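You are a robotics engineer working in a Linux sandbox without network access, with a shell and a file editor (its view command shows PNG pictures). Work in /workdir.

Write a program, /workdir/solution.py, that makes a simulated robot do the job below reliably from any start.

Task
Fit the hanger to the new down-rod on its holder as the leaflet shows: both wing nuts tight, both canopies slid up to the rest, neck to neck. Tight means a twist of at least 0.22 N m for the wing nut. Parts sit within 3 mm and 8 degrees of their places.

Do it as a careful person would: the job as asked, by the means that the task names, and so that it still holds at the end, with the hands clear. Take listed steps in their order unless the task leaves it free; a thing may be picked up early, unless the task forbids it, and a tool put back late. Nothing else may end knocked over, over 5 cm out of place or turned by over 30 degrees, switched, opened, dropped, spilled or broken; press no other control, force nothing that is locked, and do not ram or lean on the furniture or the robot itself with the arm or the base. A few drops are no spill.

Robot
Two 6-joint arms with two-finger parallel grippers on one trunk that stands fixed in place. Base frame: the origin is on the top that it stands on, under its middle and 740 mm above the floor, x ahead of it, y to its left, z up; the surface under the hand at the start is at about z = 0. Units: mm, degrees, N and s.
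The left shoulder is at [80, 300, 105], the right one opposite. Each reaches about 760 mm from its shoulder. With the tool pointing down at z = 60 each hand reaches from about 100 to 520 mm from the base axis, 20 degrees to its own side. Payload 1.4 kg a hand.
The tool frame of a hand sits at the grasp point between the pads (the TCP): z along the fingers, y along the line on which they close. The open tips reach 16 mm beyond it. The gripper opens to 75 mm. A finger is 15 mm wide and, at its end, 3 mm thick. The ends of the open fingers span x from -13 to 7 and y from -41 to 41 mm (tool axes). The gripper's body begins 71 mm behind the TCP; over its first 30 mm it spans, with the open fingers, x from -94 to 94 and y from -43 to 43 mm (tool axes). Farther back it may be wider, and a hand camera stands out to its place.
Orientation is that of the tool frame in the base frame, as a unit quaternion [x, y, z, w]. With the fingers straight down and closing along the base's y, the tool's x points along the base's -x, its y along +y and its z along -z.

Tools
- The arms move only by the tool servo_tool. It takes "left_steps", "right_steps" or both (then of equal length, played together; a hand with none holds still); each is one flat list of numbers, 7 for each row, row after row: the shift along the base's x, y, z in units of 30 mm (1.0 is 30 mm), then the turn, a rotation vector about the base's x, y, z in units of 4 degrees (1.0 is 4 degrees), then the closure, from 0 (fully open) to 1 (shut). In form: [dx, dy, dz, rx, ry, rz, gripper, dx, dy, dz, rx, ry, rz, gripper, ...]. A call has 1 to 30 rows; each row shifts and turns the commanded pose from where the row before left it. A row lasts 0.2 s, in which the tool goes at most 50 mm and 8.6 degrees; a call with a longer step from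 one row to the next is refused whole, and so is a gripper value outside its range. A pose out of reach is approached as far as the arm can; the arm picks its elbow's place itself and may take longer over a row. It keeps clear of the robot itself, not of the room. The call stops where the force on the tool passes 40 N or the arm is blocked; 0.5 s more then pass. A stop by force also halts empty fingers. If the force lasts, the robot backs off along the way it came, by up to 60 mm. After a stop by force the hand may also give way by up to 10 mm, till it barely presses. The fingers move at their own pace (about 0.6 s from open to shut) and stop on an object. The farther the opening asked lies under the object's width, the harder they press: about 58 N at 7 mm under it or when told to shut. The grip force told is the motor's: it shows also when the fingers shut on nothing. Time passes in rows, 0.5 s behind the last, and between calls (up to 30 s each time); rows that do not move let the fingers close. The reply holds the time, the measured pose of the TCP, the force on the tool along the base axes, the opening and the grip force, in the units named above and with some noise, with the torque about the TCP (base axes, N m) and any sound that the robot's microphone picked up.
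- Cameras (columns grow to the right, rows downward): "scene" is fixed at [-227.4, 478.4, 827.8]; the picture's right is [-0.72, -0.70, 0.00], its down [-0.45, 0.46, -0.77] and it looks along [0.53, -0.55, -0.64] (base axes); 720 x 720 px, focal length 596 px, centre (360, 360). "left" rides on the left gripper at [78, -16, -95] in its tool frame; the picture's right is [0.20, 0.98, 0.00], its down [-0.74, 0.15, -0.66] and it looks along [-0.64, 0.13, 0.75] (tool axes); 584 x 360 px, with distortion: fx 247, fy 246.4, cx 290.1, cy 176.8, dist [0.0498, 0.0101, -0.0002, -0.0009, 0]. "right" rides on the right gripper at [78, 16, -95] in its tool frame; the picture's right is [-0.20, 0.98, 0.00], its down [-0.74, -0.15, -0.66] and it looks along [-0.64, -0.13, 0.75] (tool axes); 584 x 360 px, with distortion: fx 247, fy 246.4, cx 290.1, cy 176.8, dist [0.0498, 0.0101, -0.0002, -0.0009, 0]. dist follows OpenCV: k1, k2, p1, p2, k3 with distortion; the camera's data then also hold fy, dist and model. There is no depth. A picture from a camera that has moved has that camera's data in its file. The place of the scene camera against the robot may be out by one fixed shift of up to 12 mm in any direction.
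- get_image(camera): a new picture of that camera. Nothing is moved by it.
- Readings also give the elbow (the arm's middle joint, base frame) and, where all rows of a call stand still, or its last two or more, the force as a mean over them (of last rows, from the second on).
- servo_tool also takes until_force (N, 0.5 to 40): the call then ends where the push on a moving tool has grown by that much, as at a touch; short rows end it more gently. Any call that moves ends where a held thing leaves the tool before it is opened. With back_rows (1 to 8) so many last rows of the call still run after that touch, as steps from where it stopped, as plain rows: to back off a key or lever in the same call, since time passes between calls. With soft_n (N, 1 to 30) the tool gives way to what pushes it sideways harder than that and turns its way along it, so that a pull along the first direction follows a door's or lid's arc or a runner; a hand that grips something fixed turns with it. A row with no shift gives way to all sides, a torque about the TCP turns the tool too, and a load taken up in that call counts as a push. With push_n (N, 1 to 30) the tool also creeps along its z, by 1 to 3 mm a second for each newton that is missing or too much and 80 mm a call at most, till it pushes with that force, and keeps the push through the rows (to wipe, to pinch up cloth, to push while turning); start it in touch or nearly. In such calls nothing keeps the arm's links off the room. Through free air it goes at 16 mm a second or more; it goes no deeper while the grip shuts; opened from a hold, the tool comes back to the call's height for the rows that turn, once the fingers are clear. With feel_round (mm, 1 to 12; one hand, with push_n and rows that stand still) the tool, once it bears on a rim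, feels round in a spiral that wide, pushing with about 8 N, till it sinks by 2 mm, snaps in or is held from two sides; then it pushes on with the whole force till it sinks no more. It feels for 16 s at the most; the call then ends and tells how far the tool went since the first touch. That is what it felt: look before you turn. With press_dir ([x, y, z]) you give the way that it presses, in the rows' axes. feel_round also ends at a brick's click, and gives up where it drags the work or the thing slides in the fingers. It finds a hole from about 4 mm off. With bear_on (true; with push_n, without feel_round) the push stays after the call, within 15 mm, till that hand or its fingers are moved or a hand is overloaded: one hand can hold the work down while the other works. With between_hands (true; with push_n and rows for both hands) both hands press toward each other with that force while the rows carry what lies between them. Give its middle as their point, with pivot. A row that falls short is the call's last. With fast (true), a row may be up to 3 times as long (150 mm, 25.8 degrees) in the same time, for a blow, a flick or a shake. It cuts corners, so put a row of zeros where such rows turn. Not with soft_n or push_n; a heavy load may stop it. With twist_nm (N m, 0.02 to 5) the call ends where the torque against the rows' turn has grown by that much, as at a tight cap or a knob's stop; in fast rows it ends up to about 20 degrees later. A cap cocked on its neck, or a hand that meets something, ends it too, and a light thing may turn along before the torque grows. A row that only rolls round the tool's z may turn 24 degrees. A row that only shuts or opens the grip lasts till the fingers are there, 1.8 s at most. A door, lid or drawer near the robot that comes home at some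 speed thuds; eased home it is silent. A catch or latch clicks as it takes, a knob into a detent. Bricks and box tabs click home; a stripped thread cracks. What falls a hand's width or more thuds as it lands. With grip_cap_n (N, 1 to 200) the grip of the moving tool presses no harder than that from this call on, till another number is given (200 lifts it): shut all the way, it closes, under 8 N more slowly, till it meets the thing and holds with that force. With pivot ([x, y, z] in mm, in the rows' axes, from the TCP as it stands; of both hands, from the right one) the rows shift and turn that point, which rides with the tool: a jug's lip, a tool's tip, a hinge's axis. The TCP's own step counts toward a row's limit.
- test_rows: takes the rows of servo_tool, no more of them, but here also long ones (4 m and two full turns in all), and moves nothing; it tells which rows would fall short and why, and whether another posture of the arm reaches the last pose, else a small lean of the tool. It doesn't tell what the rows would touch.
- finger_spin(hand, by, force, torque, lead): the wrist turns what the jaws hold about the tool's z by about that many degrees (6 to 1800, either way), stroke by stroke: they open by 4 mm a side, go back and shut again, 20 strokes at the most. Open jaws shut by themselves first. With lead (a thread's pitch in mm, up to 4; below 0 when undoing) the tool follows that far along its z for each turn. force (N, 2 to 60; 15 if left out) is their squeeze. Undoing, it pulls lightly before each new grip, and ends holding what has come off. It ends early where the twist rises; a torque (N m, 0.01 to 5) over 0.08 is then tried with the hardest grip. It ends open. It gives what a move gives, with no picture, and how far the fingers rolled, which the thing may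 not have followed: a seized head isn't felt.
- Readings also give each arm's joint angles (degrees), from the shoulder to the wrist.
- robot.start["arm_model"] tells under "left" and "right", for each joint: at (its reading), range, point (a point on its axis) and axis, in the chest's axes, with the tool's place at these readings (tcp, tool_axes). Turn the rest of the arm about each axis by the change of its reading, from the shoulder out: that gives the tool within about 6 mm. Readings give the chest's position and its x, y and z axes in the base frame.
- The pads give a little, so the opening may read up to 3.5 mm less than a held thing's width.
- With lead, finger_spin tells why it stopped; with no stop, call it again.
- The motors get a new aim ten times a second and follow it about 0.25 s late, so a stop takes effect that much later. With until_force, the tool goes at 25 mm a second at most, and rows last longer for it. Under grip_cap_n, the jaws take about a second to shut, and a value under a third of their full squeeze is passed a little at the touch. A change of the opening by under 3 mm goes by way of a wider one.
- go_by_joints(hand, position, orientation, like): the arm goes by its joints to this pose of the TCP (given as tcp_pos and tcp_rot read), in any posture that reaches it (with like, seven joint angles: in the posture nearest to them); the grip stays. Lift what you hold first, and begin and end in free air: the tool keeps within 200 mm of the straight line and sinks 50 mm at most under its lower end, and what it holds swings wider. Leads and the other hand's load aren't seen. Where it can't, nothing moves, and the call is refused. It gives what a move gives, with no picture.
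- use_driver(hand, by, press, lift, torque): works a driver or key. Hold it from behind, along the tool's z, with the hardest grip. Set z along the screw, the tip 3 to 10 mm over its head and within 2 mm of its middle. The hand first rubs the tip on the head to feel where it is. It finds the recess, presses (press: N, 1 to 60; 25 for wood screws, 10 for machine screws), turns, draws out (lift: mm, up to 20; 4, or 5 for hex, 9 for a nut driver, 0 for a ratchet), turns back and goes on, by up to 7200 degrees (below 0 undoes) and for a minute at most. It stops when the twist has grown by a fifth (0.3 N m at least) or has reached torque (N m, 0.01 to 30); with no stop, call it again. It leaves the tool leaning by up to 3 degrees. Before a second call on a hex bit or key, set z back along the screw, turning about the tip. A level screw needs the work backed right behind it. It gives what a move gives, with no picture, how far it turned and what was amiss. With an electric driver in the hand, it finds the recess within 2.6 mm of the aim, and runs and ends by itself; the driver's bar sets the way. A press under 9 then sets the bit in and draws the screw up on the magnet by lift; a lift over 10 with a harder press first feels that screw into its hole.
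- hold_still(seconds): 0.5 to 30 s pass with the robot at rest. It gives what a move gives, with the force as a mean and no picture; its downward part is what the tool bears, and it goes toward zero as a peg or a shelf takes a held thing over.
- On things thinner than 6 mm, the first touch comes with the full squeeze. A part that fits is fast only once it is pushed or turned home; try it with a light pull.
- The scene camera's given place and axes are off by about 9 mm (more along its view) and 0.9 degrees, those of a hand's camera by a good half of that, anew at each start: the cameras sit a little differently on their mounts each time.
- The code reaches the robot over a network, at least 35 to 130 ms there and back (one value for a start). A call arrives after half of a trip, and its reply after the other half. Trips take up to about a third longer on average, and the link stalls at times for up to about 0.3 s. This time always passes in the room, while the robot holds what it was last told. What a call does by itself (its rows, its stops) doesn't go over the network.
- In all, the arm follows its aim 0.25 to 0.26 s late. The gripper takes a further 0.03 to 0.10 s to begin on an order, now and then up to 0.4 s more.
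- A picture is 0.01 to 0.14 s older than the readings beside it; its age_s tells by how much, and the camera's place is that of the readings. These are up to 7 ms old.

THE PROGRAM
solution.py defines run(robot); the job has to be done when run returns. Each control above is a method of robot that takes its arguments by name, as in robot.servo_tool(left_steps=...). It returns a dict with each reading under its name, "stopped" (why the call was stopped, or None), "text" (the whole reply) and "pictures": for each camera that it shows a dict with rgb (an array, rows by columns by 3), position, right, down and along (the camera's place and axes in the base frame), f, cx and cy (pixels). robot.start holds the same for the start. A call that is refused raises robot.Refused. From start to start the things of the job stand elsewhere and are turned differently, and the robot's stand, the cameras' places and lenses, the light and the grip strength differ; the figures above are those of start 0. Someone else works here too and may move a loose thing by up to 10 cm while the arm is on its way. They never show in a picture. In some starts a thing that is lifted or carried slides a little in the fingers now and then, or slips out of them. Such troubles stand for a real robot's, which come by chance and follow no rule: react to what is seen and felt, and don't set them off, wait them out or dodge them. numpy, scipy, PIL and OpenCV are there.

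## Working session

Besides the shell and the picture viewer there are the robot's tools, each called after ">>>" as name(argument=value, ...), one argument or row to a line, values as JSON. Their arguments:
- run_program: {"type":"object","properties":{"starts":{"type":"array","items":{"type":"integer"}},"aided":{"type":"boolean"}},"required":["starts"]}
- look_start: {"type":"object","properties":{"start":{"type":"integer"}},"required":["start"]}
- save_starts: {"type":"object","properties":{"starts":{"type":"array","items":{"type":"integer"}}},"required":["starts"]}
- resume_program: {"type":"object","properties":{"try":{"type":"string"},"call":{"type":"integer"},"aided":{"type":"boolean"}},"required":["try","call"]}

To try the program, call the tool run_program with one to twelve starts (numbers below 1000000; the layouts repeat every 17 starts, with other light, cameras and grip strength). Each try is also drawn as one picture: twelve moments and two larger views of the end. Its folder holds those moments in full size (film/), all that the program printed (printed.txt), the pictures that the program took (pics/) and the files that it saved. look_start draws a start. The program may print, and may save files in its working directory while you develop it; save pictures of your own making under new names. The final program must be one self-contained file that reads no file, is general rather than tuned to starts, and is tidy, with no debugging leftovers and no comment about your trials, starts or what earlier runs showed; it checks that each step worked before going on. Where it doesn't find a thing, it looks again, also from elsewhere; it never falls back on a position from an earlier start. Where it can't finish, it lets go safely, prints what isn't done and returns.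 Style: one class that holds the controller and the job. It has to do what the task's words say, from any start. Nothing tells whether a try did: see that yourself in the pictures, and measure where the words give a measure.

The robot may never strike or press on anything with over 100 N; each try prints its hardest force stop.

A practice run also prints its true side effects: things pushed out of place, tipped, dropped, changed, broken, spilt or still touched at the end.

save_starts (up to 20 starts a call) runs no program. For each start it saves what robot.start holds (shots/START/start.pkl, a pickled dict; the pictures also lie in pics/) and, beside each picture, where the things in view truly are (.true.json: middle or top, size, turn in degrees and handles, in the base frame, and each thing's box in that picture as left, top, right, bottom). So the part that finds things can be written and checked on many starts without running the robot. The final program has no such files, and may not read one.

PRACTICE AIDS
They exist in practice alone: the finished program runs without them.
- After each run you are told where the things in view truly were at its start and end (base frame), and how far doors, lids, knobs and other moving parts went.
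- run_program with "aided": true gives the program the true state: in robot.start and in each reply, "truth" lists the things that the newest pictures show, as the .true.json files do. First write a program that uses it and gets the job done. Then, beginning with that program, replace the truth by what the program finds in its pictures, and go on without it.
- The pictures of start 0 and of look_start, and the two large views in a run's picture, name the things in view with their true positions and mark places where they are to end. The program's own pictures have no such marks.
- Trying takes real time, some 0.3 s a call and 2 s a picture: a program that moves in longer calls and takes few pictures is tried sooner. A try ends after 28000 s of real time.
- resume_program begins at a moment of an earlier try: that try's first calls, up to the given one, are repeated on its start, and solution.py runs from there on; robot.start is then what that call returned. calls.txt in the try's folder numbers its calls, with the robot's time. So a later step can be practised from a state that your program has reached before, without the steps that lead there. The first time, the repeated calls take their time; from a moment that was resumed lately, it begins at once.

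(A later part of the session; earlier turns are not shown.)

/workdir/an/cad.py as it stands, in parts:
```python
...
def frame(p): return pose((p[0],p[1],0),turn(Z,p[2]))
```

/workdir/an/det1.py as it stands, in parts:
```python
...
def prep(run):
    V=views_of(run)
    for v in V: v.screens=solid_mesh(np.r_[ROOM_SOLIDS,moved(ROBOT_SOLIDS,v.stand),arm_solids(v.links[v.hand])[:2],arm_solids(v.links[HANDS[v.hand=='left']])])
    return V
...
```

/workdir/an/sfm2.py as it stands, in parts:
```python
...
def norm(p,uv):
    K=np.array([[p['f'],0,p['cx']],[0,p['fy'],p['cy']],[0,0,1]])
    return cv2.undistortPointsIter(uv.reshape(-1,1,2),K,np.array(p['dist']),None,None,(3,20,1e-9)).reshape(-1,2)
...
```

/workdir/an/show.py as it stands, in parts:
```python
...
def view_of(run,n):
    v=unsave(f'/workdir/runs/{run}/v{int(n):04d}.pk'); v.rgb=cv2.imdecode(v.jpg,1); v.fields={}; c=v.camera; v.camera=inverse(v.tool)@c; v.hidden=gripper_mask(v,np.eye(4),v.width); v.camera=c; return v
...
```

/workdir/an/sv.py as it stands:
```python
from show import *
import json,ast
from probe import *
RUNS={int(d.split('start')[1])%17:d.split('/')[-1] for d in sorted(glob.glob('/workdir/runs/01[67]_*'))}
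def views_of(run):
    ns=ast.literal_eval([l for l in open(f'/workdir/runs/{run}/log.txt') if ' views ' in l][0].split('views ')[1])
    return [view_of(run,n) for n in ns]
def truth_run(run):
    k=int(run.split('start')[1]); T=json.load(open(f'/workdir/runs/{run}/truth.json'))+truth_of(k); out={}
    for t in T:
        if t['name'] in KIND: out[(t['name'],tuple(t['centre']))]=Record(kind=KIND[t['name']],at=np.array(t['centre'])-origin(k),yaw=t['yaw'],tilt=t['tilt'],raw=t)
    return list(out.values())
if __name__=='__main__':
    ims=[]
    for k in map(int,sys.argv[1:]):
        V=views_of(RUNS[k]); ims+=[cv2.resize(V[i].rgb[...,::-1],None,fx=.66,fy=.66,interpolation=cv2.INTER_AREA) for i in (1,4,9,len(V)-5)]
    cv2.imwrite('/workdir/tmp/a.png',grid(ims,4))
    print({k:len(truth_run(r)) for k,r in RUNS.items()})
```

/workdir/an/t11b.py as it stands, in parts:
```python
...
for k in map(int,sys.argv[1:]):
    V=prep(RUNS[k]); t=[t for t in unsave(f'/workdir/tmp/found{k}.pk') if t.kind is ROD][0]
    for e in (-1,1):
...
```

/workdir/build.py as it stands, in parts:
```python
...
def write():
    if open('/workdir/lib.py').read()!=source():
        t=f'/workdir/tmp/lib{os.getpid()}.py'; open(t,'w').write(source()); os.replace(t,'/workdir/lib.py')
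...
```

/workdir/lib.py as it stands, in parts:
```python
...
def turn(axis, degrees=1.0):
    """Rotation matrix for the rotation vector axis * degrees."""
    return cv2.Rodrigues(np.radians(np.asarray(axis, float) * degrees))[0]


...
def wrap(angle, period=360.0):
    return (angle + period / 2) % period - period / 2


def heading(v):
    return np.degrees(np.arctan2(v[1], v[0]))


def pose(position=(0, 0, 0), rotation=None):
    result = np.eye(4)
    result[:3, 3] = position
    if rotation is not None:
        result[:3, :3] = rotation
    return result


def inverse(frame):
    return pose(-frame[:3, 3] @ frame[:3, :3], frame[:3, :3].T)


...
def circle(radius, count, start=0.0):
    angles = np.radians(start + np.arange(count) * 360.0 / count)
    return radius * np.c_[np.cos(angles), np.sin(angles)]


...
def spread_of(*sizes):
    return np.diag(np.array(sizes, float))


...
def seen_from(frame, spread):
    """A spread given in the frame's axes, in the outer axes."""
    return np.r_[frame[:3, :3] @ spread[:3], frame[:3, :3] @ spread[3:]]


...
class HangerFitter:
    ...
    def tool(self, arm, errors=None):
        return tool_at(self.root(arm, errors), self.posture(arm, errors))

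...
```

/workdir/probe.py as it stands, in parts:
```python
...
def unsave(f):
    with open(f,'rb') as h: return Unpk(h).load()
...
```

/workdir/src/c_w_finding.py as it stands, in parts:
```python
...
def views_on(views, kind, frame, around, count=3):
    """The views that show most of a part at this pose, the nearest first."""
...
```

```bash
cd /workdir/runs/018_start208 && grep -v ' look ' log.txt | grep -v gain | cut -c1-220 | head -120; ls ../018_start212 2>/dev/null | head -3
```

```text
#86 t179 c53 found canopy [ -48.28 -659.27   26.9 ] 0.69 False
#86 t179 c54 found canopy [ -97.95 -317.43   26.21] 0.79 False
#86 t179 c55 doubtful rod [-307.92 -301.35    9.46] 0.98 0.68 False
#95 t213 c57 found rod [-307.85 -301.41    9.36] 0.92 True
#95 t213 c57 found strap [-198.62  -89.07    1.32] 0.71 False
#95 t213 c57 found strap [ -73.34 -247.03    1.33] 0.68 False
#95 t213 c58 found reel [-46.   -11.54   8.67] 0.8 False
#95 t213 c58 found washer [-150.79  180.43    8.83] 0.98 False
#95 t213 c59 found washer [-102.8   198.89    8.83] 0.97 False
#95 t213 c59 found bolt [143.8  196.56  21.01] 0.64 False
#95 t213 c59 found bolt [-238.19   67.73   20.97] 0.69 False
#95 t213 c60 found wing nut [-96.7  270.46   8.73] 0.75 False
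#95 t213 c60 found wing nut [-59.19 -99.02   8.78] 0.9 False
#95 t213 c61 found bush [-10.21 171.87  17.13] 0.79 False
#95 t213 c61 stand [-6.23  0.58  0.8 ]
#95 t213 c61 STEP the outer bolt
#95 t213 c61 CHECKPOINT bolt
#95 t213 c62 PLAN bolt left 0.59 False 7.8 [ 0.   0.  55.5] 0
#97 t226 c63   refine bolt True 0.67 35 [ 0.44  0.09 -0.01  0.01 -0.08 -0.06] [-237.76   67.81   20.97]
#99 t228 c63   refine bolt True 0.64 43 [ 0.06 -0.02  0.01 -0.04 -0.   -0.26] [-237.66   67.7    20.98]
#103 t234 c63   grip True [((0.55), 37)] [-0.03  0.06 -0.02 -0.09 -0.4  -0.18] sd [0.37 0.2  0.52 0.6  0.75 1.31]
#106 t242 c64   grip True [((0.71), 38)] [0.15 0.01 0.05 0.05 0.8  0.12] sd [0.37 0.2  0.52 0.58 0.77 1.3 ]
#108 t244 c64   grip True [((0.61), 39)] [ 0.02 -0.02  0.02  0.06 -0.05  0.11] sd [0.37 0.2  0.52 0.59 0.75 1.29]
#114 t251 c64   grip True [((0.56), 38)] [ 0.02 -0.05  0.04  0.05  0.03  0.24] sd [0.37 0.2  0.52 0.59 0.76 1.3 ]
#114 t251 c64 try 0 4.03 depth -0.24 off 4.37
#116 t253 c65   grip True [((0.66), 29)] [-0.02  0.05 -0.02  0.02 -0.26 -0.01] sd [0.37 0.22 0.52 0.6  0.77 1.33]
#122 t260 c65   grip True [((0.7), 37)] [-0.03 -0.01 -0.01 -0.03  0.02 -0.17] sd [0.37 0.2  0.52 0.59 0.77 1.28]
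#122 t260 c65 try 1 3.04 depth 0.86 off 0.77
#124 t262 c65   grip True [((0.67), 37)] [-0.01  0.02 -0.01 -0.05 -0.03 -0.05] sd [0.37 0.2  0.52 0.59 0.75 1.28]
#129 t268 c65   grip True [((0.64), 37)] [ 0.01 -0.02  0.01  0.03  0.18  0.02] sd [0.37 0.2  0.52 0.6  0.78 1.29]
#129 t268 c65 try 2 2.79 depth 0.86 off 0.87
#131 t270 c66   grip True [((0.63), 38)] [ 0.    0.01 -0.   -0.05  0.07 -0.04] sd [0.36 0.2  0.52 0.6  0.73 1.29]
#137 t278 c66   grip True [((0.66), 38)] [-0.02  0.01 -0.02  0.   -0.11 -0.  ] sd [0.36 0.2  0.52 0.6  0.74 1.3 ]
#137 t278 c66 try 3 3.55 depth -0.05 off 3.85
#139 t279 c66   grip True [((0.59), 38)] [ 0.02 -0.09  0.03  0.09  0.13  0.18] sd [0.37 0.2  0.52 0.59 0.75 1.31]
#145 t286 c66   grip True [((0.6), 39)] [ 0.01  0.06 -0.01  0.01 -0.15 -0.02] sd [0.36 0.19 0.52 0.58 0.74 1.28]
#145 t286 c66 try 4 3.76 depth -0.16 off 4.05
#147 t288 c66   grip True [((0.63), 37)] [-0.04 -0.02 -0.02 -0.08 -0.02 -0.15] sd [0.38 0.21 0.52 0.6  0.83 1.3 ]
#153 t295 c67   grip True [((0.62), 29)] [-0.06  0.02 -0.03 -0.01 -0.14 -0.03] sd [0.37 0.23 0.52 0.62 0.75 1.35]
#153 t295 c67 try 5 3.27 depth 0.34 off 1.17
#155 t297 c67   grip True [((0.63), 36)] [ 0.03 -0.06  0.05  0.09  0.13  0.2 ] sd [0.37 0.21 0.52 0.6  0.77 1.31]
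#160 t303 c67   grip True [((0.63), 32)] [ 0.05  0.07 -0.01 -0.02 -0.08 -0.06] sd [0.36 0.21 0.52 0.6  0.73 1.31]
#160 t303 c67 try 6 3.19 depth 0.7 off 1.05
#162 t305 c67   grip True [((0.58), 37)] [ 0.01 -0.07  0.05 -0.05  0.33  0.03] sd [0.38 0.21 0.52 0.61 0.86 1.31]
#167 t311 c68   grip True [((0.59), 29)] [-0.06  0.08 -0.09  0.08 -0.46  0.05] sd [0.37 0.22 0.52 0.61 0.76 1.35]
#167 t311 c68 try 7 4.18 depth -0.25 off 5.32
#169 t313 c68   grip True [((0.54), 37)] [ 0.03 -0.05  0.04 -0.12  0.37 -0.13] sd [0.38 0.21 0.53 0.6  0.86 1.33]
#173 t318 c68   grip True [((0.72), 37)] [ 0.04  0.02  0.02  0.01  0.02 -0.06] sd [0.37 0.2  0.52 0.6  0.76 1.29]
#173 t318 c68 try 8 3.54 depth 0.32 off 1.59
#175 t319 c68   grip True [((0.57), 38), ((0.65), 29)] [-0.02  0.01 -0.02 -0.03 -0.06  0.01] sd [0.36 0.21 0.52 0.61 0.73 1.31]
#179 t324 c68   grip True [((0.67), 32)] [-0.01  0.02 -0.03  0.1  -0.19  0.11] sd [0.36 0.22 0.52 0.6  0.7  1.31]
#179 t324 c68 try 9 2.87 depth 0.9 off 0.93
#181 t326 c69   grip True [((0.69), 32)] [-0.04 -0.03  0.   -0.01 -0.11  0.06] sd [0.36 0.21 0.52 0.59 0.71 1.31]
#187 t333 c69   grip True [((0.67), 35)] [ 0.06 -0.03  0.04  0.07 -0.05  0.  ] sd [0.36 0.2  0.52 0.59 0.71 1.27]
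#187 t333 c69 try 10 3.13 depth 0.89 off 0.91
#189 t335 c69   grip True [((0.66), 32)] [-0.01  0.03 -0.02 -0.06  0.14 -0.06] sd [0.36 0.21 0.52 0.6  0.71 1.31]
#193 t340 c70   grip True [((0.61), 39)] [-0.    0.04 -0.02 -0.06 -0.07 -0.17] sd [0.36 0.19 0.52 0.57 0.71 1.27]
#193 t340 c70 try 11 3.96 depth -0.2 off 3.2
#193 t340 c70 TROUBLE Trouble the bolt does not go onto its place
#196 t346 c70   grip True [((0.42), 39), ((0.43), 38)] [-0.   -0.01  0.03 -0.   -0.34  0.06] sd [0.39 0.22 0.53 0.61 0.88 1.34]
#200 t352 c71   refine bolt True 0.46 36 [ 0.56  0.31  0.   -0.46  0.46 -3.05] [-239.6  -219.78   21.  ]
#200 t352 c71 CHECKPOINT bolt
#200 t352 c72 PLAN bolt left 0.59 False 7.8 [ 0.   0.  55.5] 0
#202 t356 c73   refine bolt True 0.56 35 [ 0.18  0.38  0.    0.25  0.44 -5.3 ] [-239.5  -219.66   21.  ]
#204 t359 c73   refine bolt True 0.5 43 [ 0.11  0.19  0.01  0.11  0.4  -3.44] [-239.51 -219.68   21.  ]
#209 t366 c73   grip True [((0.43), 36)] [ 0.21  0.1   0.08 -0.08  0.05 -0.09] sd [0.39 0.24 0.54 0.64 0.93 1.38]
#211 t370 c74   grip True [((0.59), 36)] [ 0.13  0.05  0.07 -0.12 -0.04 -0.33] sd [0.38 0.21 0.52 0.6  0.83 1.32]
#213 t372 c74   grip True [((0.61), 37)] [-0.02 -0.14  0.03  0.22 -0.04  0.63] sd [0.39 0.21 0.52 0.6  0.88 1.31]
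#219 t379 c74   grip True [((0.56), 37)] [ 0.02  0.04 -0.   -0.05  0.06 -0.1 ] sd [0.4  0.22 0.53 0.61 0.92 1.33]
#219 t379 c74 try 0 3.87 depth 0.13 off 4.18
#221 t381 c74   grip True [((0.67), 37)] [ 0.07 -0.    0.06  0.01  0.23 -0.11] sd [0.39 0.21 0.52 0.61 0.87 1.32]
#225 t386 c75   grip True [((0.64), 36)] [-0.12  0.03 -0.09 -0.09 -0.23 -0.1 ] sd [0.4  0.22 0.52 0.61 0.91 1.34]
#225 t386 c75 try 1 3.48 depth 0.35 off 2.36
#227 t388 c75   grip True [((0.62), 30)] [ 0.19 -0.03  0.14  0.08  0.29  0.1 ] sd [0.38 0.22 0.52 0.62 0.83 1.34]
#231 t393 c75   grip True [((0.58), 37)] [-0.03 -0.03 -0.01  0.01  0.13  0.1 ] sd [0.39 0.21 0.52 0.61 0.87 1.32]
#231 t393 c75 try 2 2.32 depth 1.66 off 0.61
#233 t395 c75   grip True [((0.63), 33)] [ 0.02 -0.01  0.    0.03  0.05  0.04] sd [0.39 0.22 0.52 0.62 0.88 1.36]
#237 t399 c76   grip True [((0.6), 37)] [-0.08 -0.   -0.04 -0.   -0.18 -0.07] sd [0.39 0.21 0.52 0.61 0.88 1.32]
#237 t399 c76 try 3 2.5 depth 1.31 off 1.04
#239 t401 c76   grip True [((0.61), 37)] [ 0.07  0.04  0.03 -0.06  0.16 -0.06] sd [0.39 0.21 0.52 0.61 0.87 1.32]
#245 t409 c76   grip True [((0.6), 37)] [-0.06 -0.02 -0.02  0.03 -0.15  0.05] sd [0.39 0.21 0.52 0.61 0.88 1.32]
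#245 t409 c76 try 4 2.74 depth 1.59 off 0.63
#247 t411 c77   grip True [((0.54), 37)] [-0.02  0.02 -0.04  0.   -0.11 -0.13] sd [0.4  0.21 0.52 0.61 0.9  1.34]
#250 t414 c77   grip True [((0.61), 37)] [-0.05  0.03 -0.02 -0.08 -0.07 -0.04] sd [0.4  0.22 0.52 0.61 0.91 1.33]
#250 t414 c77 try 5 3.56 depth 0.32 off 3.82
#252 t416 c77   grip True [((0.64), 31)] [ 0.1  -0.08  0.1   0.11  0.3   0.27] sd [0.39 0.22 0.52 0.62 0.87 1.34]
#257 t422 c77   grip True [((0.6), 37)] [-0.02  0.02 -0.02 -0.02 -0.12 -0.06] sd [0.39 0.21 0.52 0.61 0.88 1.31]
#257 t422 c78 try 6 2.64 depth 1.51 off 0.58
#259 t424 c78   grip True [((0.56), 29)] [-0.06  0.03 -0.06 -0.03 -0.13 -0.21] sd [0.4  0.23 0.53 0.63 0.9  1.37]
#263 t429 c78   grip True [((0.6), 37)] [-0.06 -0.03 -0.02  0.02 -0.16  0.21] sd [0.4  0.22 0.53 0.61 0.91 1.33]
#263 t429 c78 try 7 3.06 depth 0.42 off 4.57
#265 t431 c78   grip True [((0.55), 36)] [ 0.09  0.05  0.03 -0.06  0.02 -0.08] sd [0.38 0.22 0.52 0.61 0.84 1.34]
#268 t435 c78   grip True [((0.55), 37)] [-0.06 -0.02 -0.02  0.03 -0.02  0.02] sd [0.4  0.22 0.53 0.61 0.91 1.35]
#268 t435 c79 try 8 3.27 depth 0.36 off 3.43
#270 t437 c79   grip True [((0.63), 29)] [ 0.1  -0.03  0.08  0.03  0.37  0.07] sd [0.39 0.23 0.52 0.63 0.87 1.35]
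#273 t440 c79   grip True [((0.61), 33)] [-0.06 -0.02 -0.04  0.05 -0.19  0.01] sd [0.4  0.22 0.52 0.62 0.91 1.32]
#273 t440 c79 try 9 2.43 depth 1.1 off 1.19
#275 t442 c79   grip True [((0.55), 37)] [-0.02  0.01 -0.02 -0.03 -0.07 -0.15] sd [0.4  0.21 0.52 0.6  0.92 1.33]
#281 t450 c80   grip True [((0.62), 33)] [ 0.13 -0.02  0.1   0.07  0.11  0.25] sd [0.38 0.21 0.52 0.61 0.82 1.3 ]
#281 t450 c80 try 10 2.62 depth 1.49 off 0.79
#283 t452 c80   grip True [((0.51), 37), ((0.51), 27)] [-0.11  0.04 -0.09 -0.07 -0.06 -0.2 ] sd [0.4  0.22 0.52 0.61 0.91 1.33]
#286 t455 c80   grip True [((0.51), 37)] [-0.01  0.02 -0.01 -0.06  0.    0.04] sd [0.4  0.22 0.52 0.61 0.9  1.35]
#286 t455 c80 try 11 3.46 depth 0.35 off 3.15
#286 t455 c80 TROUBLE Trouble the bolt does not go onto its place
#289 t461 c81   grip True [((0.46), 36)] [-0.1   0.08 -0.09 -0.03 -0.08 -0.26] sd [0.4  0.23 0.53 0.64 0.93 1.38]
#293 t468 c81   refine bolt True 0.54 34 [ 0.06 -0.55  0.02  0.33  0.25 -5.81] [-239.96 -220.43   21.  ]
#293 t468 c81 CHECKPOINT bolt
#293 t468 c83 PLAN bolt left 0.59 False 7.8 [ 0.   0.  55.5] 0
#295 t472 c84   refine bolt True 0.62 35 [-0.09  0.    0.02  0.04  0.79 -3.7 ] [-239.99 -220.38   21.  ]
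#297 t475 c84   refine bolt True 0.68 43 [-0.15 -0.27  0.04  0.11  0.45 -8.45] [-240.06 -220.41   21.  ]
#302 t482 c85   grip True [((0.49), 39)] [-0.03  0.04 -0.05 -0.08  0.46  0.02] sd [0.38 0.21 0.52 0.6  0.84 1.31]
#304 t486 c85   grip True [((0.6), 31)] [ 0.02 -0.03  0.03  0.13  0.11  0.1 ] sd [0.38 0.22 0.52 0.62 0.81 1.36]
#306 t489 c85   grip True [((0.79), 34)] [-0.   -0.02 -0.    0.02 -0.03  0.13] sd [0.37 0.2  0.51 0.6  0.79 1.3 ]
#312 t496 c86   grip True [((0.67), 32), ((0.81), 33)] [ 0.    0.02 -0.   -0.04 -0.11 -0.08] sd [0.38 0.21 0.52 0.6  0.82 1.31]
#312 t496 c86 try 0 3.18 depth 0.93 off 1.59
#314 t498 c86   grip True [((0.7), 31)] [-0.03 -0.04  0.01  0.03 -0.15 -0.05] sd [0.38 0.21 0.52 0.6  0.84 1.32]
#318 t502 c86   grip True [((0.78), 39)] [ 0.02  0.03 -0.01 -0.05 -0.1   0.02] sd [0.38 0.19 0.52 0.58 0.85 1.27]
#318 t502 c86 try 1 2.34 depth 1.42 off 1.2
#320 t505 c86   grip True [((0.69), 39)] [ 0.04 -0.   -0.   -0.04  0.32  0.06] sd [0.38 0.2  0.52 0.58 0.83 1.29]
#323 t508 c87   grip True [((0.73), 39)] [-0.03 -0.01  0.01  0.04 -0.21 -0.04] sd [0.38 0.2  0.52 0.59 0.84 1.27]
ck0091.pk
ck0194.pk
ck0290.pk
```

```bash
cd /workdir/runs/ && ls -la --time-style=full-iso 018_start208/v0013.pk 018_start208/v0095.pk 018_start208/v0193.pk 018_start208/log.txt 018_start212/log.txt 018_start208/film.png 2>&1 | cut -c30-; ls 018_start208/v* | head -2; grep -v ' look ' 018_start212/log.txt | grep -v 'gain\|  grip\|  refine' | cut -c1-200 | tail -32; cat ../an/show.py
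```

```text
08/v0013.pk': No such file or directory
310 1970-01-01 00:00:00.000000000 +0000 018_start208/film.png
060 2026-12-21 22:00:11.907999664 +0000 018_start208/log.txt
797 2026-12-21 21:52:02.438101995 +0000 018_start208/v0095.pk
056 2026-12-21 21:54:55.879760972 +0000 018_start208/v0193.pk
443 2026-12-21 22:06:19.043996095 +0000 018_start212/log.txt
018_start208/v0018.pk
018_start208/v0020.pk
#447 t707 c104 down 19 [1.01 2.21 0.57]
#448 t709 c104 down 26 [1.13 2.13 1.34]
#449 t710 c104 down 33 [ 0.97  0.67 -0.  ]
#450 t711 c104 down 34.5 [1.01 0.14 0.51]
#451 t711 c104 home 33.5 (np.float64(33.49363330206422), np.float64(0.27592601385347953))
#454 t715 c105 STEP the reel
#454 t715 c105 CHECKPOINT reel
#454 t715 c106 PLAN reel left 0.67 False 40.0 [ 0.  0. 52.] 0
#477 t759 c109 try 0 -1.51 depth 5.2 off 1.76
#478 t761 c109 down 12 [ 0.24 -0.32  0.8 ]
#479 t762 c109 down 19 [ 0.69  1.96 -2.34]
#480 t764 c109 down 26 [0.39 0.6  1.5 ]
#481 t765 c109 down 33 [-0.01  0.19 -2.2 ]
#482 t767 c109 down 34.5 [ 1.06  0.77 -0.25]
#483 t767 c109 home 33.5 (np.float64(32.60578120066527), np.float64(1.1095833570494238))
#486 t771 c110 STEP the upper strap
#486 t771 c110 CHECKPOINT strap
#486 t771 c110 PLAN strap left 2.75 False 26.0 [  0.  -32.   63.5] 0
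#505 t801 c113 try 0 -0.12 depth 5.33 off 1.71
#506 t802 c113 down 12 [-0.09 -0.39 -0.08]
#507 t804 c113 down 15.5 [0.21 0.45 0.8 ]
#508 t804 c113 home 14.5 (np.float64(15.32079996921206), np.float64(1.7220712159920422))
#511 t808 c114 STEP the outer washer
#511 t808 c114 CHECKPOINT washer
#511 t808 c115 PLAN washer left 0.68 False 24.0 [ 0.   0.  66.3] 0
#532 t845 c118 try 0 -0.72 depth 4.97 off 0.96
#533 t847 c118 down 12 [ 1.07 -0.12  0.76]
#534 t848 c118 down 12.2 [ 0.52 -0.45  0.95]
#535 t848 c119 home 11.2 (np.float64(10.965724879602718), np.float64(1.3400333606170076))
#538 t853 c120 STEP the inner washer
#538 t853 c120 CHECKPOINT washer
#538 t853 c120 PLAN washer left 0.67 False 24.0 [  0.  -64.   66.3] 0
# usage: show.py run n1 n2 ... [r=half size mm] [full]   (overlay of load / nearest thing)
from common import *
from probe import unsave,origin
def view_of(run,n):
    v=unsave(f'/workdir/runs/{run}/v{int(n):04d}.pk'); v.rgb=cv2.imdecode(v.jpg,1); v.fields={}; c=v.camera; v.camera=inverse(v.tool)@c; v.hidden=gripper_mask(v,np.eye(4),v.width); v.camera=c; return v
def tile(run,n,r=30,size=300,full=False,overlay=True,at=None):
    v=view_of(run,n); v.hidden=None; F=placed(finger_mesh(v.width),v.tool); S=joined(BENCH_MESH,F)
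    near=[t for t in v.things if np.linalg.norm(t.frame[:3,3]-v.tool[:3,3])<(400 if full else 100)+t.kind.radius]
    sp=3 if full else 2; P=joined(*[placed(t.kind.mesh,t.frame) for t in near]) if near else None
    L=[outline(v,P,np.eye(4),S,spacing=sp) if P else None,outline(v,F,np.eye(4),P,spacing=sp+1),None,outline(v,BENCH_MESH,np.eye(4),joined(F,P) if P else F,spacing=sp+1)] if overlay else []
    if full: im=draw(v,L,size/584,gamma=.8)
    else: im=zoom(v,np.array(at,float) if at is not None else apply(v.tool,[0,0,18]),r,L,size=size,gamma=.8)
    cv2.putText(im,str(n),(3,14),0,.5,(0,0,255),1); return im
if __name__=='__main__':
    o=dict(a.split('=') for a in sys.argv[1:] if '=' in a); ims=[]; full='full' in sys.argv
    for a in sys.argv[1:]:
        if 'start' in a: run=a
        elif a.isdigit():
            for ov in ((0,1) if 'both' in sys.argv else (not 'plain' in sys.argv,)): ims.append(tile(run,a,float(o.get('r',30)),int(o.get('s',700 if full else 340)),full,ov,eval(o.get('at','None'))))
    cv2.imwrite('/workdir/tmp/a.png',grid(ims,int(o.get('c',2 if full else 4))))
```

```bash
cd /workdir/runs/ && tail -3 018_start212/log.txt | cut -c1-200; tail -c 600 018_start212/texts.txt; ls 018_start212 | grep -v '^v0\|^ck'; grep 'try\|PLAN\|TROUB\|doubt' 018_start212/log.txt | cut -c1-120 | head -40; cd ../an; python show.py 018_start208 97 99 108 122 both r=22 s=300 c=4
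```

```text
#553 t884 c123   grip True [((0.76), 68)] [-0.3  -0.09  0.02  0.08  0.62  0.17] sd [0.76 0.28 1.06 1.36 3.27 2.22]
#555 t886 c123 look l 1 0.81 320 0.76
#555 t886 c123   grip True [((0.9), 79)] [-0.12  0.16  0.11  0.03 -0.12 -0.01] sd [0.72 0.25 1.01 1.35 3.14 2.2 ]
joint angles: [34.7, 26.6, 0.0, 85.4, 62.8, 112.1, -97.9]
left_elbow: [173.7, 219.5, 341.7]
right_tcp_pos: [133.2, -522.3, 223.6]
right_tcp_rot: [0.545, 0.786, -0.173, 0.236]
right_contact_force: [0.9, 0.8, 0.2]
right_mean force: [-0.02, -0.07, -0.26]
right_torque: [-0.01, -0.09, -0.01]
right_gripper_width: 27.1
right_gripper_force: 0.0
right_joint angles: [-71.7, -25.5, 0.0, 104.9, 66.6, 89.6, -2.0]
right_elbow: [30.3, -209.5, 340.9]
left joints allow a turn about the tool's z of: [20.0, -220.0]
chest position: [0.0, 0.1, 104.9]
chest axes: [[1.0, 0.0, 0.0], [0.0, 1.0, 0.0], [0.0, 0.0, 1.0]]
log.txt
pics
printed.txt
solution.py
texts.txt
truth.json
#80 t178 c49 doubtful rod [-304.73 -285.25    9.66] 0.94 0.75 False
#91 t217 c56 PLAN bolt left 0.59 False 7.8 [ 0.   0.  55.5] 0
#110 t252 c58 try 0 3.37 depth -0.12 off 2.24
#118 t261 c59 try 1 3.14 depth 0.74 off 2.49
#125 t268 c59 try 2 2.09 depth 1.84 off 0.82
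#131 t275 c59 try 3 2.1 depth 1.81 off 1.07
#139 t284 c60 try 4 3.7 depth 0.35 off 2.51
#147 t292 c60 try 5 3.2 depth 0.75 off 3.36
#154 t300 c61 try 6 3.97 depth 0.21 off 2.23
#159 t305 c61 try 7 3.05 depth 0.69 off 3.99
#167 t314 c62 try 8 3.2 depth 0.64 off 2.31
#175 t323 c62 try 9 2.88 depth 0.51 off 3.23
#182 t330 c62 try 10 3.12 depth 0.57 off 1.95
#187 t335 c63 try 11 2.43 depth 1.34 off 1.38
#187 t335 c63 TROUBLE Trouble the bolt does not go onto its place
#194 t349 c66 PLAN bolt left 0.58 False 7.8 [ 0.   0.  55.5] 0
#212 t377 c68 try 0 2.78 depth 0.88 off 1.71
#219 t385 c68 try 1 2.7 depth 0.83 off 2.69
#224 t390 c69 try 2 2.71 depth 1.0 off 2.12
#229 t395 c69 try 3 2.68 depth 0.89 off 3.2
#235 t402 c70 try 4 1.9 depth 1.91 off 0.42
#243 t411 c70 try 5 3.05 depth 0.76 off 2.48
#251 t420 c71 try 6 3.25 depth 0.54 off 2.76
#258 t428 c71 try 7 3.18 depth 0.72 off 3.91
#264 t434 c72 try 8 3.48 depth 0.6 off 2.7
#272 t443 c72 try 9 2.97 depth 0.81 off 1.64
#277 t448 c72 try 10 2.87 depth 0.81 off 2.17
#283 t454 c73 try 11 2.9 depth 0.68 off 2.27
#283 t454 c73 TROUBLE Trouble the bolt does not go onto its place
#290 t469 c77 PLAN bolt left 0.59 False 7.8 [ 0.   0.  55.5] 0
#310 t500 c79 try 0 1.7 depth 2.11 off 1.88
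#318 t509 c80 try 1 1.62 depth 2.02 off 2.32
#324 t516 c80 try 2 0.46 depth 3.07 off 0.62
#329 t522 c83 PLAN bolt left 0.59 False 7.8 [  0.  -64.   55.5] 0
#347 t547 c85 try 0 -1.27 depth 5.86 off 1.09
#352 t553 c86 PLAN strap left 0.53 False 26.0 [  0.  -32.   41.5] 0
#373 t590 c93 try 0 3.84 depth -0.5 off 5.6
#380 t597 c94 try 1 3.43 depth -0.46 off 3.77
#386 t604 c94 try 2 -0.05 depth 4.21 off 1.02
#395 t616 c97 PLAN bush left 0.85 False 13.0 [ 0.   0.  52.3] 0
```

View /workdir/tmp/a.png

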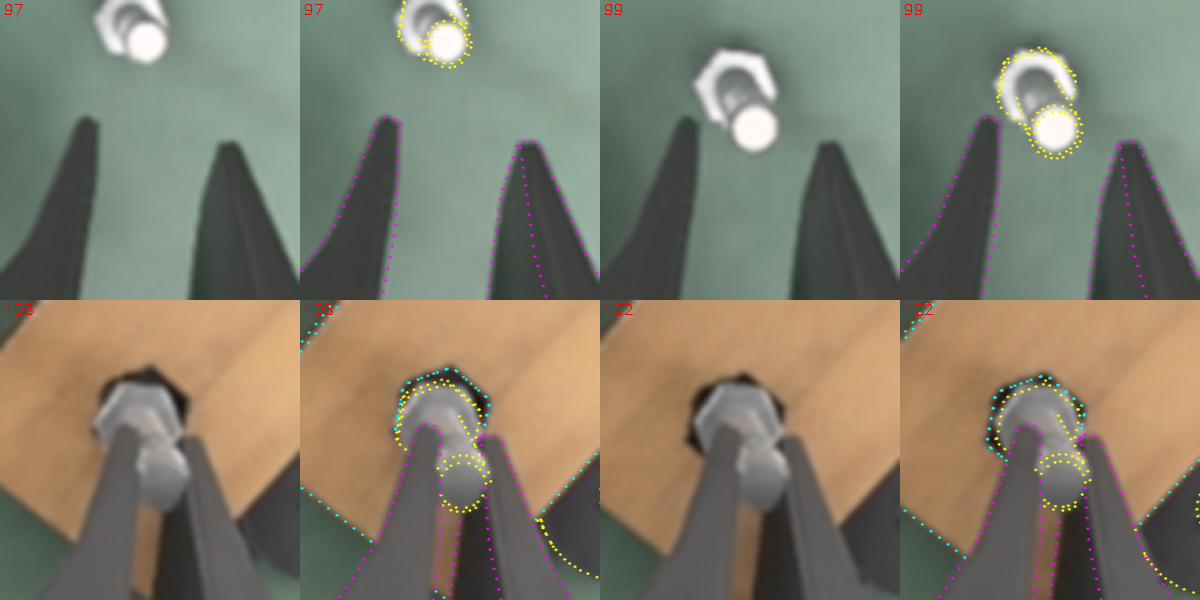

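```bash
cd /workdir && python - <<'EOF'
p='src/c_w_finding.py'; s=open(p).read()
s+='''

def find_flats(views, frame, around, drift=0.0):
    """The bolt's frame, turned about its shank to where its head's six corners are."""
    spread, head = seen_from(frame, spread_of(0.7, 0.7, 0.3, 0.3, 0.3, 6)), lambda line: line.points[:, 2] < -16
    fits = [fit(views, BOLT.mesh, frame @ pose(rotation=turn(Z, yaw)), spread, (2, 2, 2), around, spacing=1,
                keep=head, drift=drift) for yaw in range(-30, 30, 10)]
    best = max(fits, key=lambda found: found.support * found.share)
    return frame @ pose(rotation=turn(Z, heading((inverse(frame) @ best.frame)[:3, 0]))), fits
'''
open(p,'w').write(s)
EOF
cd an && cat > t12.py <<'EOF'
from det1 import *
for run,ns in (('018_start208',(97,99,202,204,295,297)),('018_start212',(93,95,196,198,331,333))):
  for n in ns:
    if not os.path.exists(f'/workdir/runs/{run}/v{n:04d}.pk'): continue
    v=view_of(run,n); t=min((t for t in v.things if t.kind is BOLT),key=lambda t:np.linalg.norm(t.frame[:3,3]-v.tool[:3,3]))
    f,fits=find_flats([v],t.frame,BENCH_MESH); print(run,n,'was',round(heading(t.frame[:3,0])%60),'now',round(heading(f[:3,0])%60,1),[(round(heading(x.frame[:3,0])%60),round(x.share,2)) for x in fits].__repr__().replace('np.float64',''))
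o=[]
for k in range(17):
    V=prep(RUNS[k]); T=truth_run(RUNS[k])
    for t in [t for t in unsave(f'/workdir/tmp/found{k}.pk') if t.kind is BOLT]:
        q=min((q for q in T if q.kind is BOLT),key=lambda q:np.linalg.norm(q.at-t.frame[:3,3]))
        f,fits=find_flats(views_on(V,BOLT,t.frame,BENCH_MESH),t.frame,BENCH_MESH,1); o.append(f'{k}:{wrap(heading(t.frame[:3,0])-q.yaw-30,60):.0f}>{wrap(heading(f[:3,0])-q.yaw-30,60):.0f}')
print(*o)
EOF
python t12.py; python -c "
from sv import *
print([(t.at,(t.yaw+30)%60) for k in (4,8) for t in truth_run(RUNS[k]) if t.kind is BOLT])"
```

```text
018_start208 97 was 59 now 23.0 [(30, (0.99)), (37, (0.97)), (46, (0.85)), (58, (0.65)), (10, (0.7)), (23, (0.97))]
018_start208 99 was 59 now 29.5 [(29, (0.98)), (38, (0.89)), (47, (0.76)), (58, (0.61)), (10, (0.61)), (21, (0.84))]
018_start208 202 was 59 now 38.8 [(30, (0.64)), (39, (0.72)), (48, (0.63)), (57, (0.53)), (8, (0.46)), (20, (0.53))]
018_start208 204 was 58 now 56.0 [(29, (0.55)), (38, (0.56)), (47, (0.63)), (56, (0.5)), (7, (0.4)), (18, (0.42))]
018_start208 295 was 58 now 46.9 [(30, (0.52)), (39, (0.68)), (47, (0.71)), (56, (0.57)), (7, (0.46)), (18, (0.44))]
018_start208 297 was 57 now 53.7 [(27, (0.55)), (38, (0.76)), (46, (0.79)), (54, (0.72)), (6, (0.52)), (17, (0.43))]
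018_start212 196 was 35 now 37.8 [(4, (0.58)), (15, (0.49)), (27, (0.61)), (38, (0.83)), (44, (0.87)), (53, (0.81))]
018_start212 198 was 36 now 37.9 [(5, (0.54)), (16, (0.49)), (28, (0.59)), (38, (0.88)), (46, (0.84)), (52, (0.79))]
018_start212 331 was 30 now 29.5 [(60, (0.57)), (12, (0.7)), (23, (0.88)), (29, (0.89)), (38, (0.88)), (49, (0.65))]
018_start212 333 was 30 now 23.4 [(59, (0.45)), (11, (0.56)), (23, (0.77)), (30, (0.78)), (37, (0.77)), (48, (0.59))]
0:-3>-1 0:-24>-2 1:14>-4 1:3>3 2:-1>-8 2:30>-0 3:-2>-1 3:1>1 4:24>-3 4:6>-3 5:5>-5 5:3>-4 6:-14>-2 6:-1>-1 7:-15>5 7:-11>5 8:-8>-2 8:-0>-0 9:-10>0 9:12>-9 10:-12>6 10:2>1 11:-23>5 11:5>12 12:17>3 12:25>-4 13:27>-3 13:1>-4 14:-3>-10 14:-15>-11 15:6>-2 15:22>-6 16:27>-2 16:-18>2
[(array([-238.,   67.,   21.]), 32.0), (array([143., 197.,  21.]), 48.0), (array([-87., 132.,  29.]), 29.0), (array([-270.,  -20.,   21.]), 54.0)]
```

```bash
cd /workdir && python - <<'EOF'
p='src/c_w_finding.py'; s=open(p).read()
i=s.index('def find_flats')
s=s[:i]+'''def find_flats(views, frame, around, drift=0.0):
    """The bolt's frame, turned about its shank to where its head's six corners are."""
    spread, yaws = seen_from(frame, spread_of(0.7, 0.7, 0.3, 0.3, 0.3, 0.1)), np.arange(0, 60, 10)
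    shares = [fit(views, BOLT.mesh, frame @ pose(rotation=turn(Z, yaw)), spread, (2, 2), around, spacing=1,
                  keep=lambda line: line.points[:, 2] < -16, drift=drift).share for yaw in yaws]
    return frame @ pose(rotation=turn(Z, heading(shares @ circle(1, len(yaws))) / 6))
'''
open(p,'w').write(s)
EOF
cd an && sed -i 's/f,fits=/f=/; s/,\[(round(heading(x.frame.*$/)/' t12.py && python t12.py
```

```text
018_start208 97 was 59 now 32.3
018_start208 99 was 59 now 33.2
018_start208 202 was 59 now 38.6
018_start208 204 was 58 now 42.2
018_start208 295 was 58 now 44.5
018_start208 297 was 57 now 44.1
018_start212 196 was 35 now 44.6
018_start212 198 was 36 now 44.2
018_start212 331 was 30 now 29.0
018_start212 333 was 30 now 29.2
0:-3>2 0:-24>1 1:14>-5 1:3>1 2:-1>-5 2:30>-6 3:-2>-1 3:1>-2 4:24>-1 4:6>0 5:5>-4 5:3>-0 6:-14>-1 6:-1>-1 7:-15>4 7:-11>0 8:-8>1 8:-0>1 9:-10>2 9:12>-3 10:-12>-0 10:2>-2 11:-23>-4 11:5>4 12:17>-1 12:25>-7 13:27>-3 13:1>-2 14:-3>-3 14:-15>-2 15:6>-1 15:22>-7 16:27>-1 16:-18>2
```

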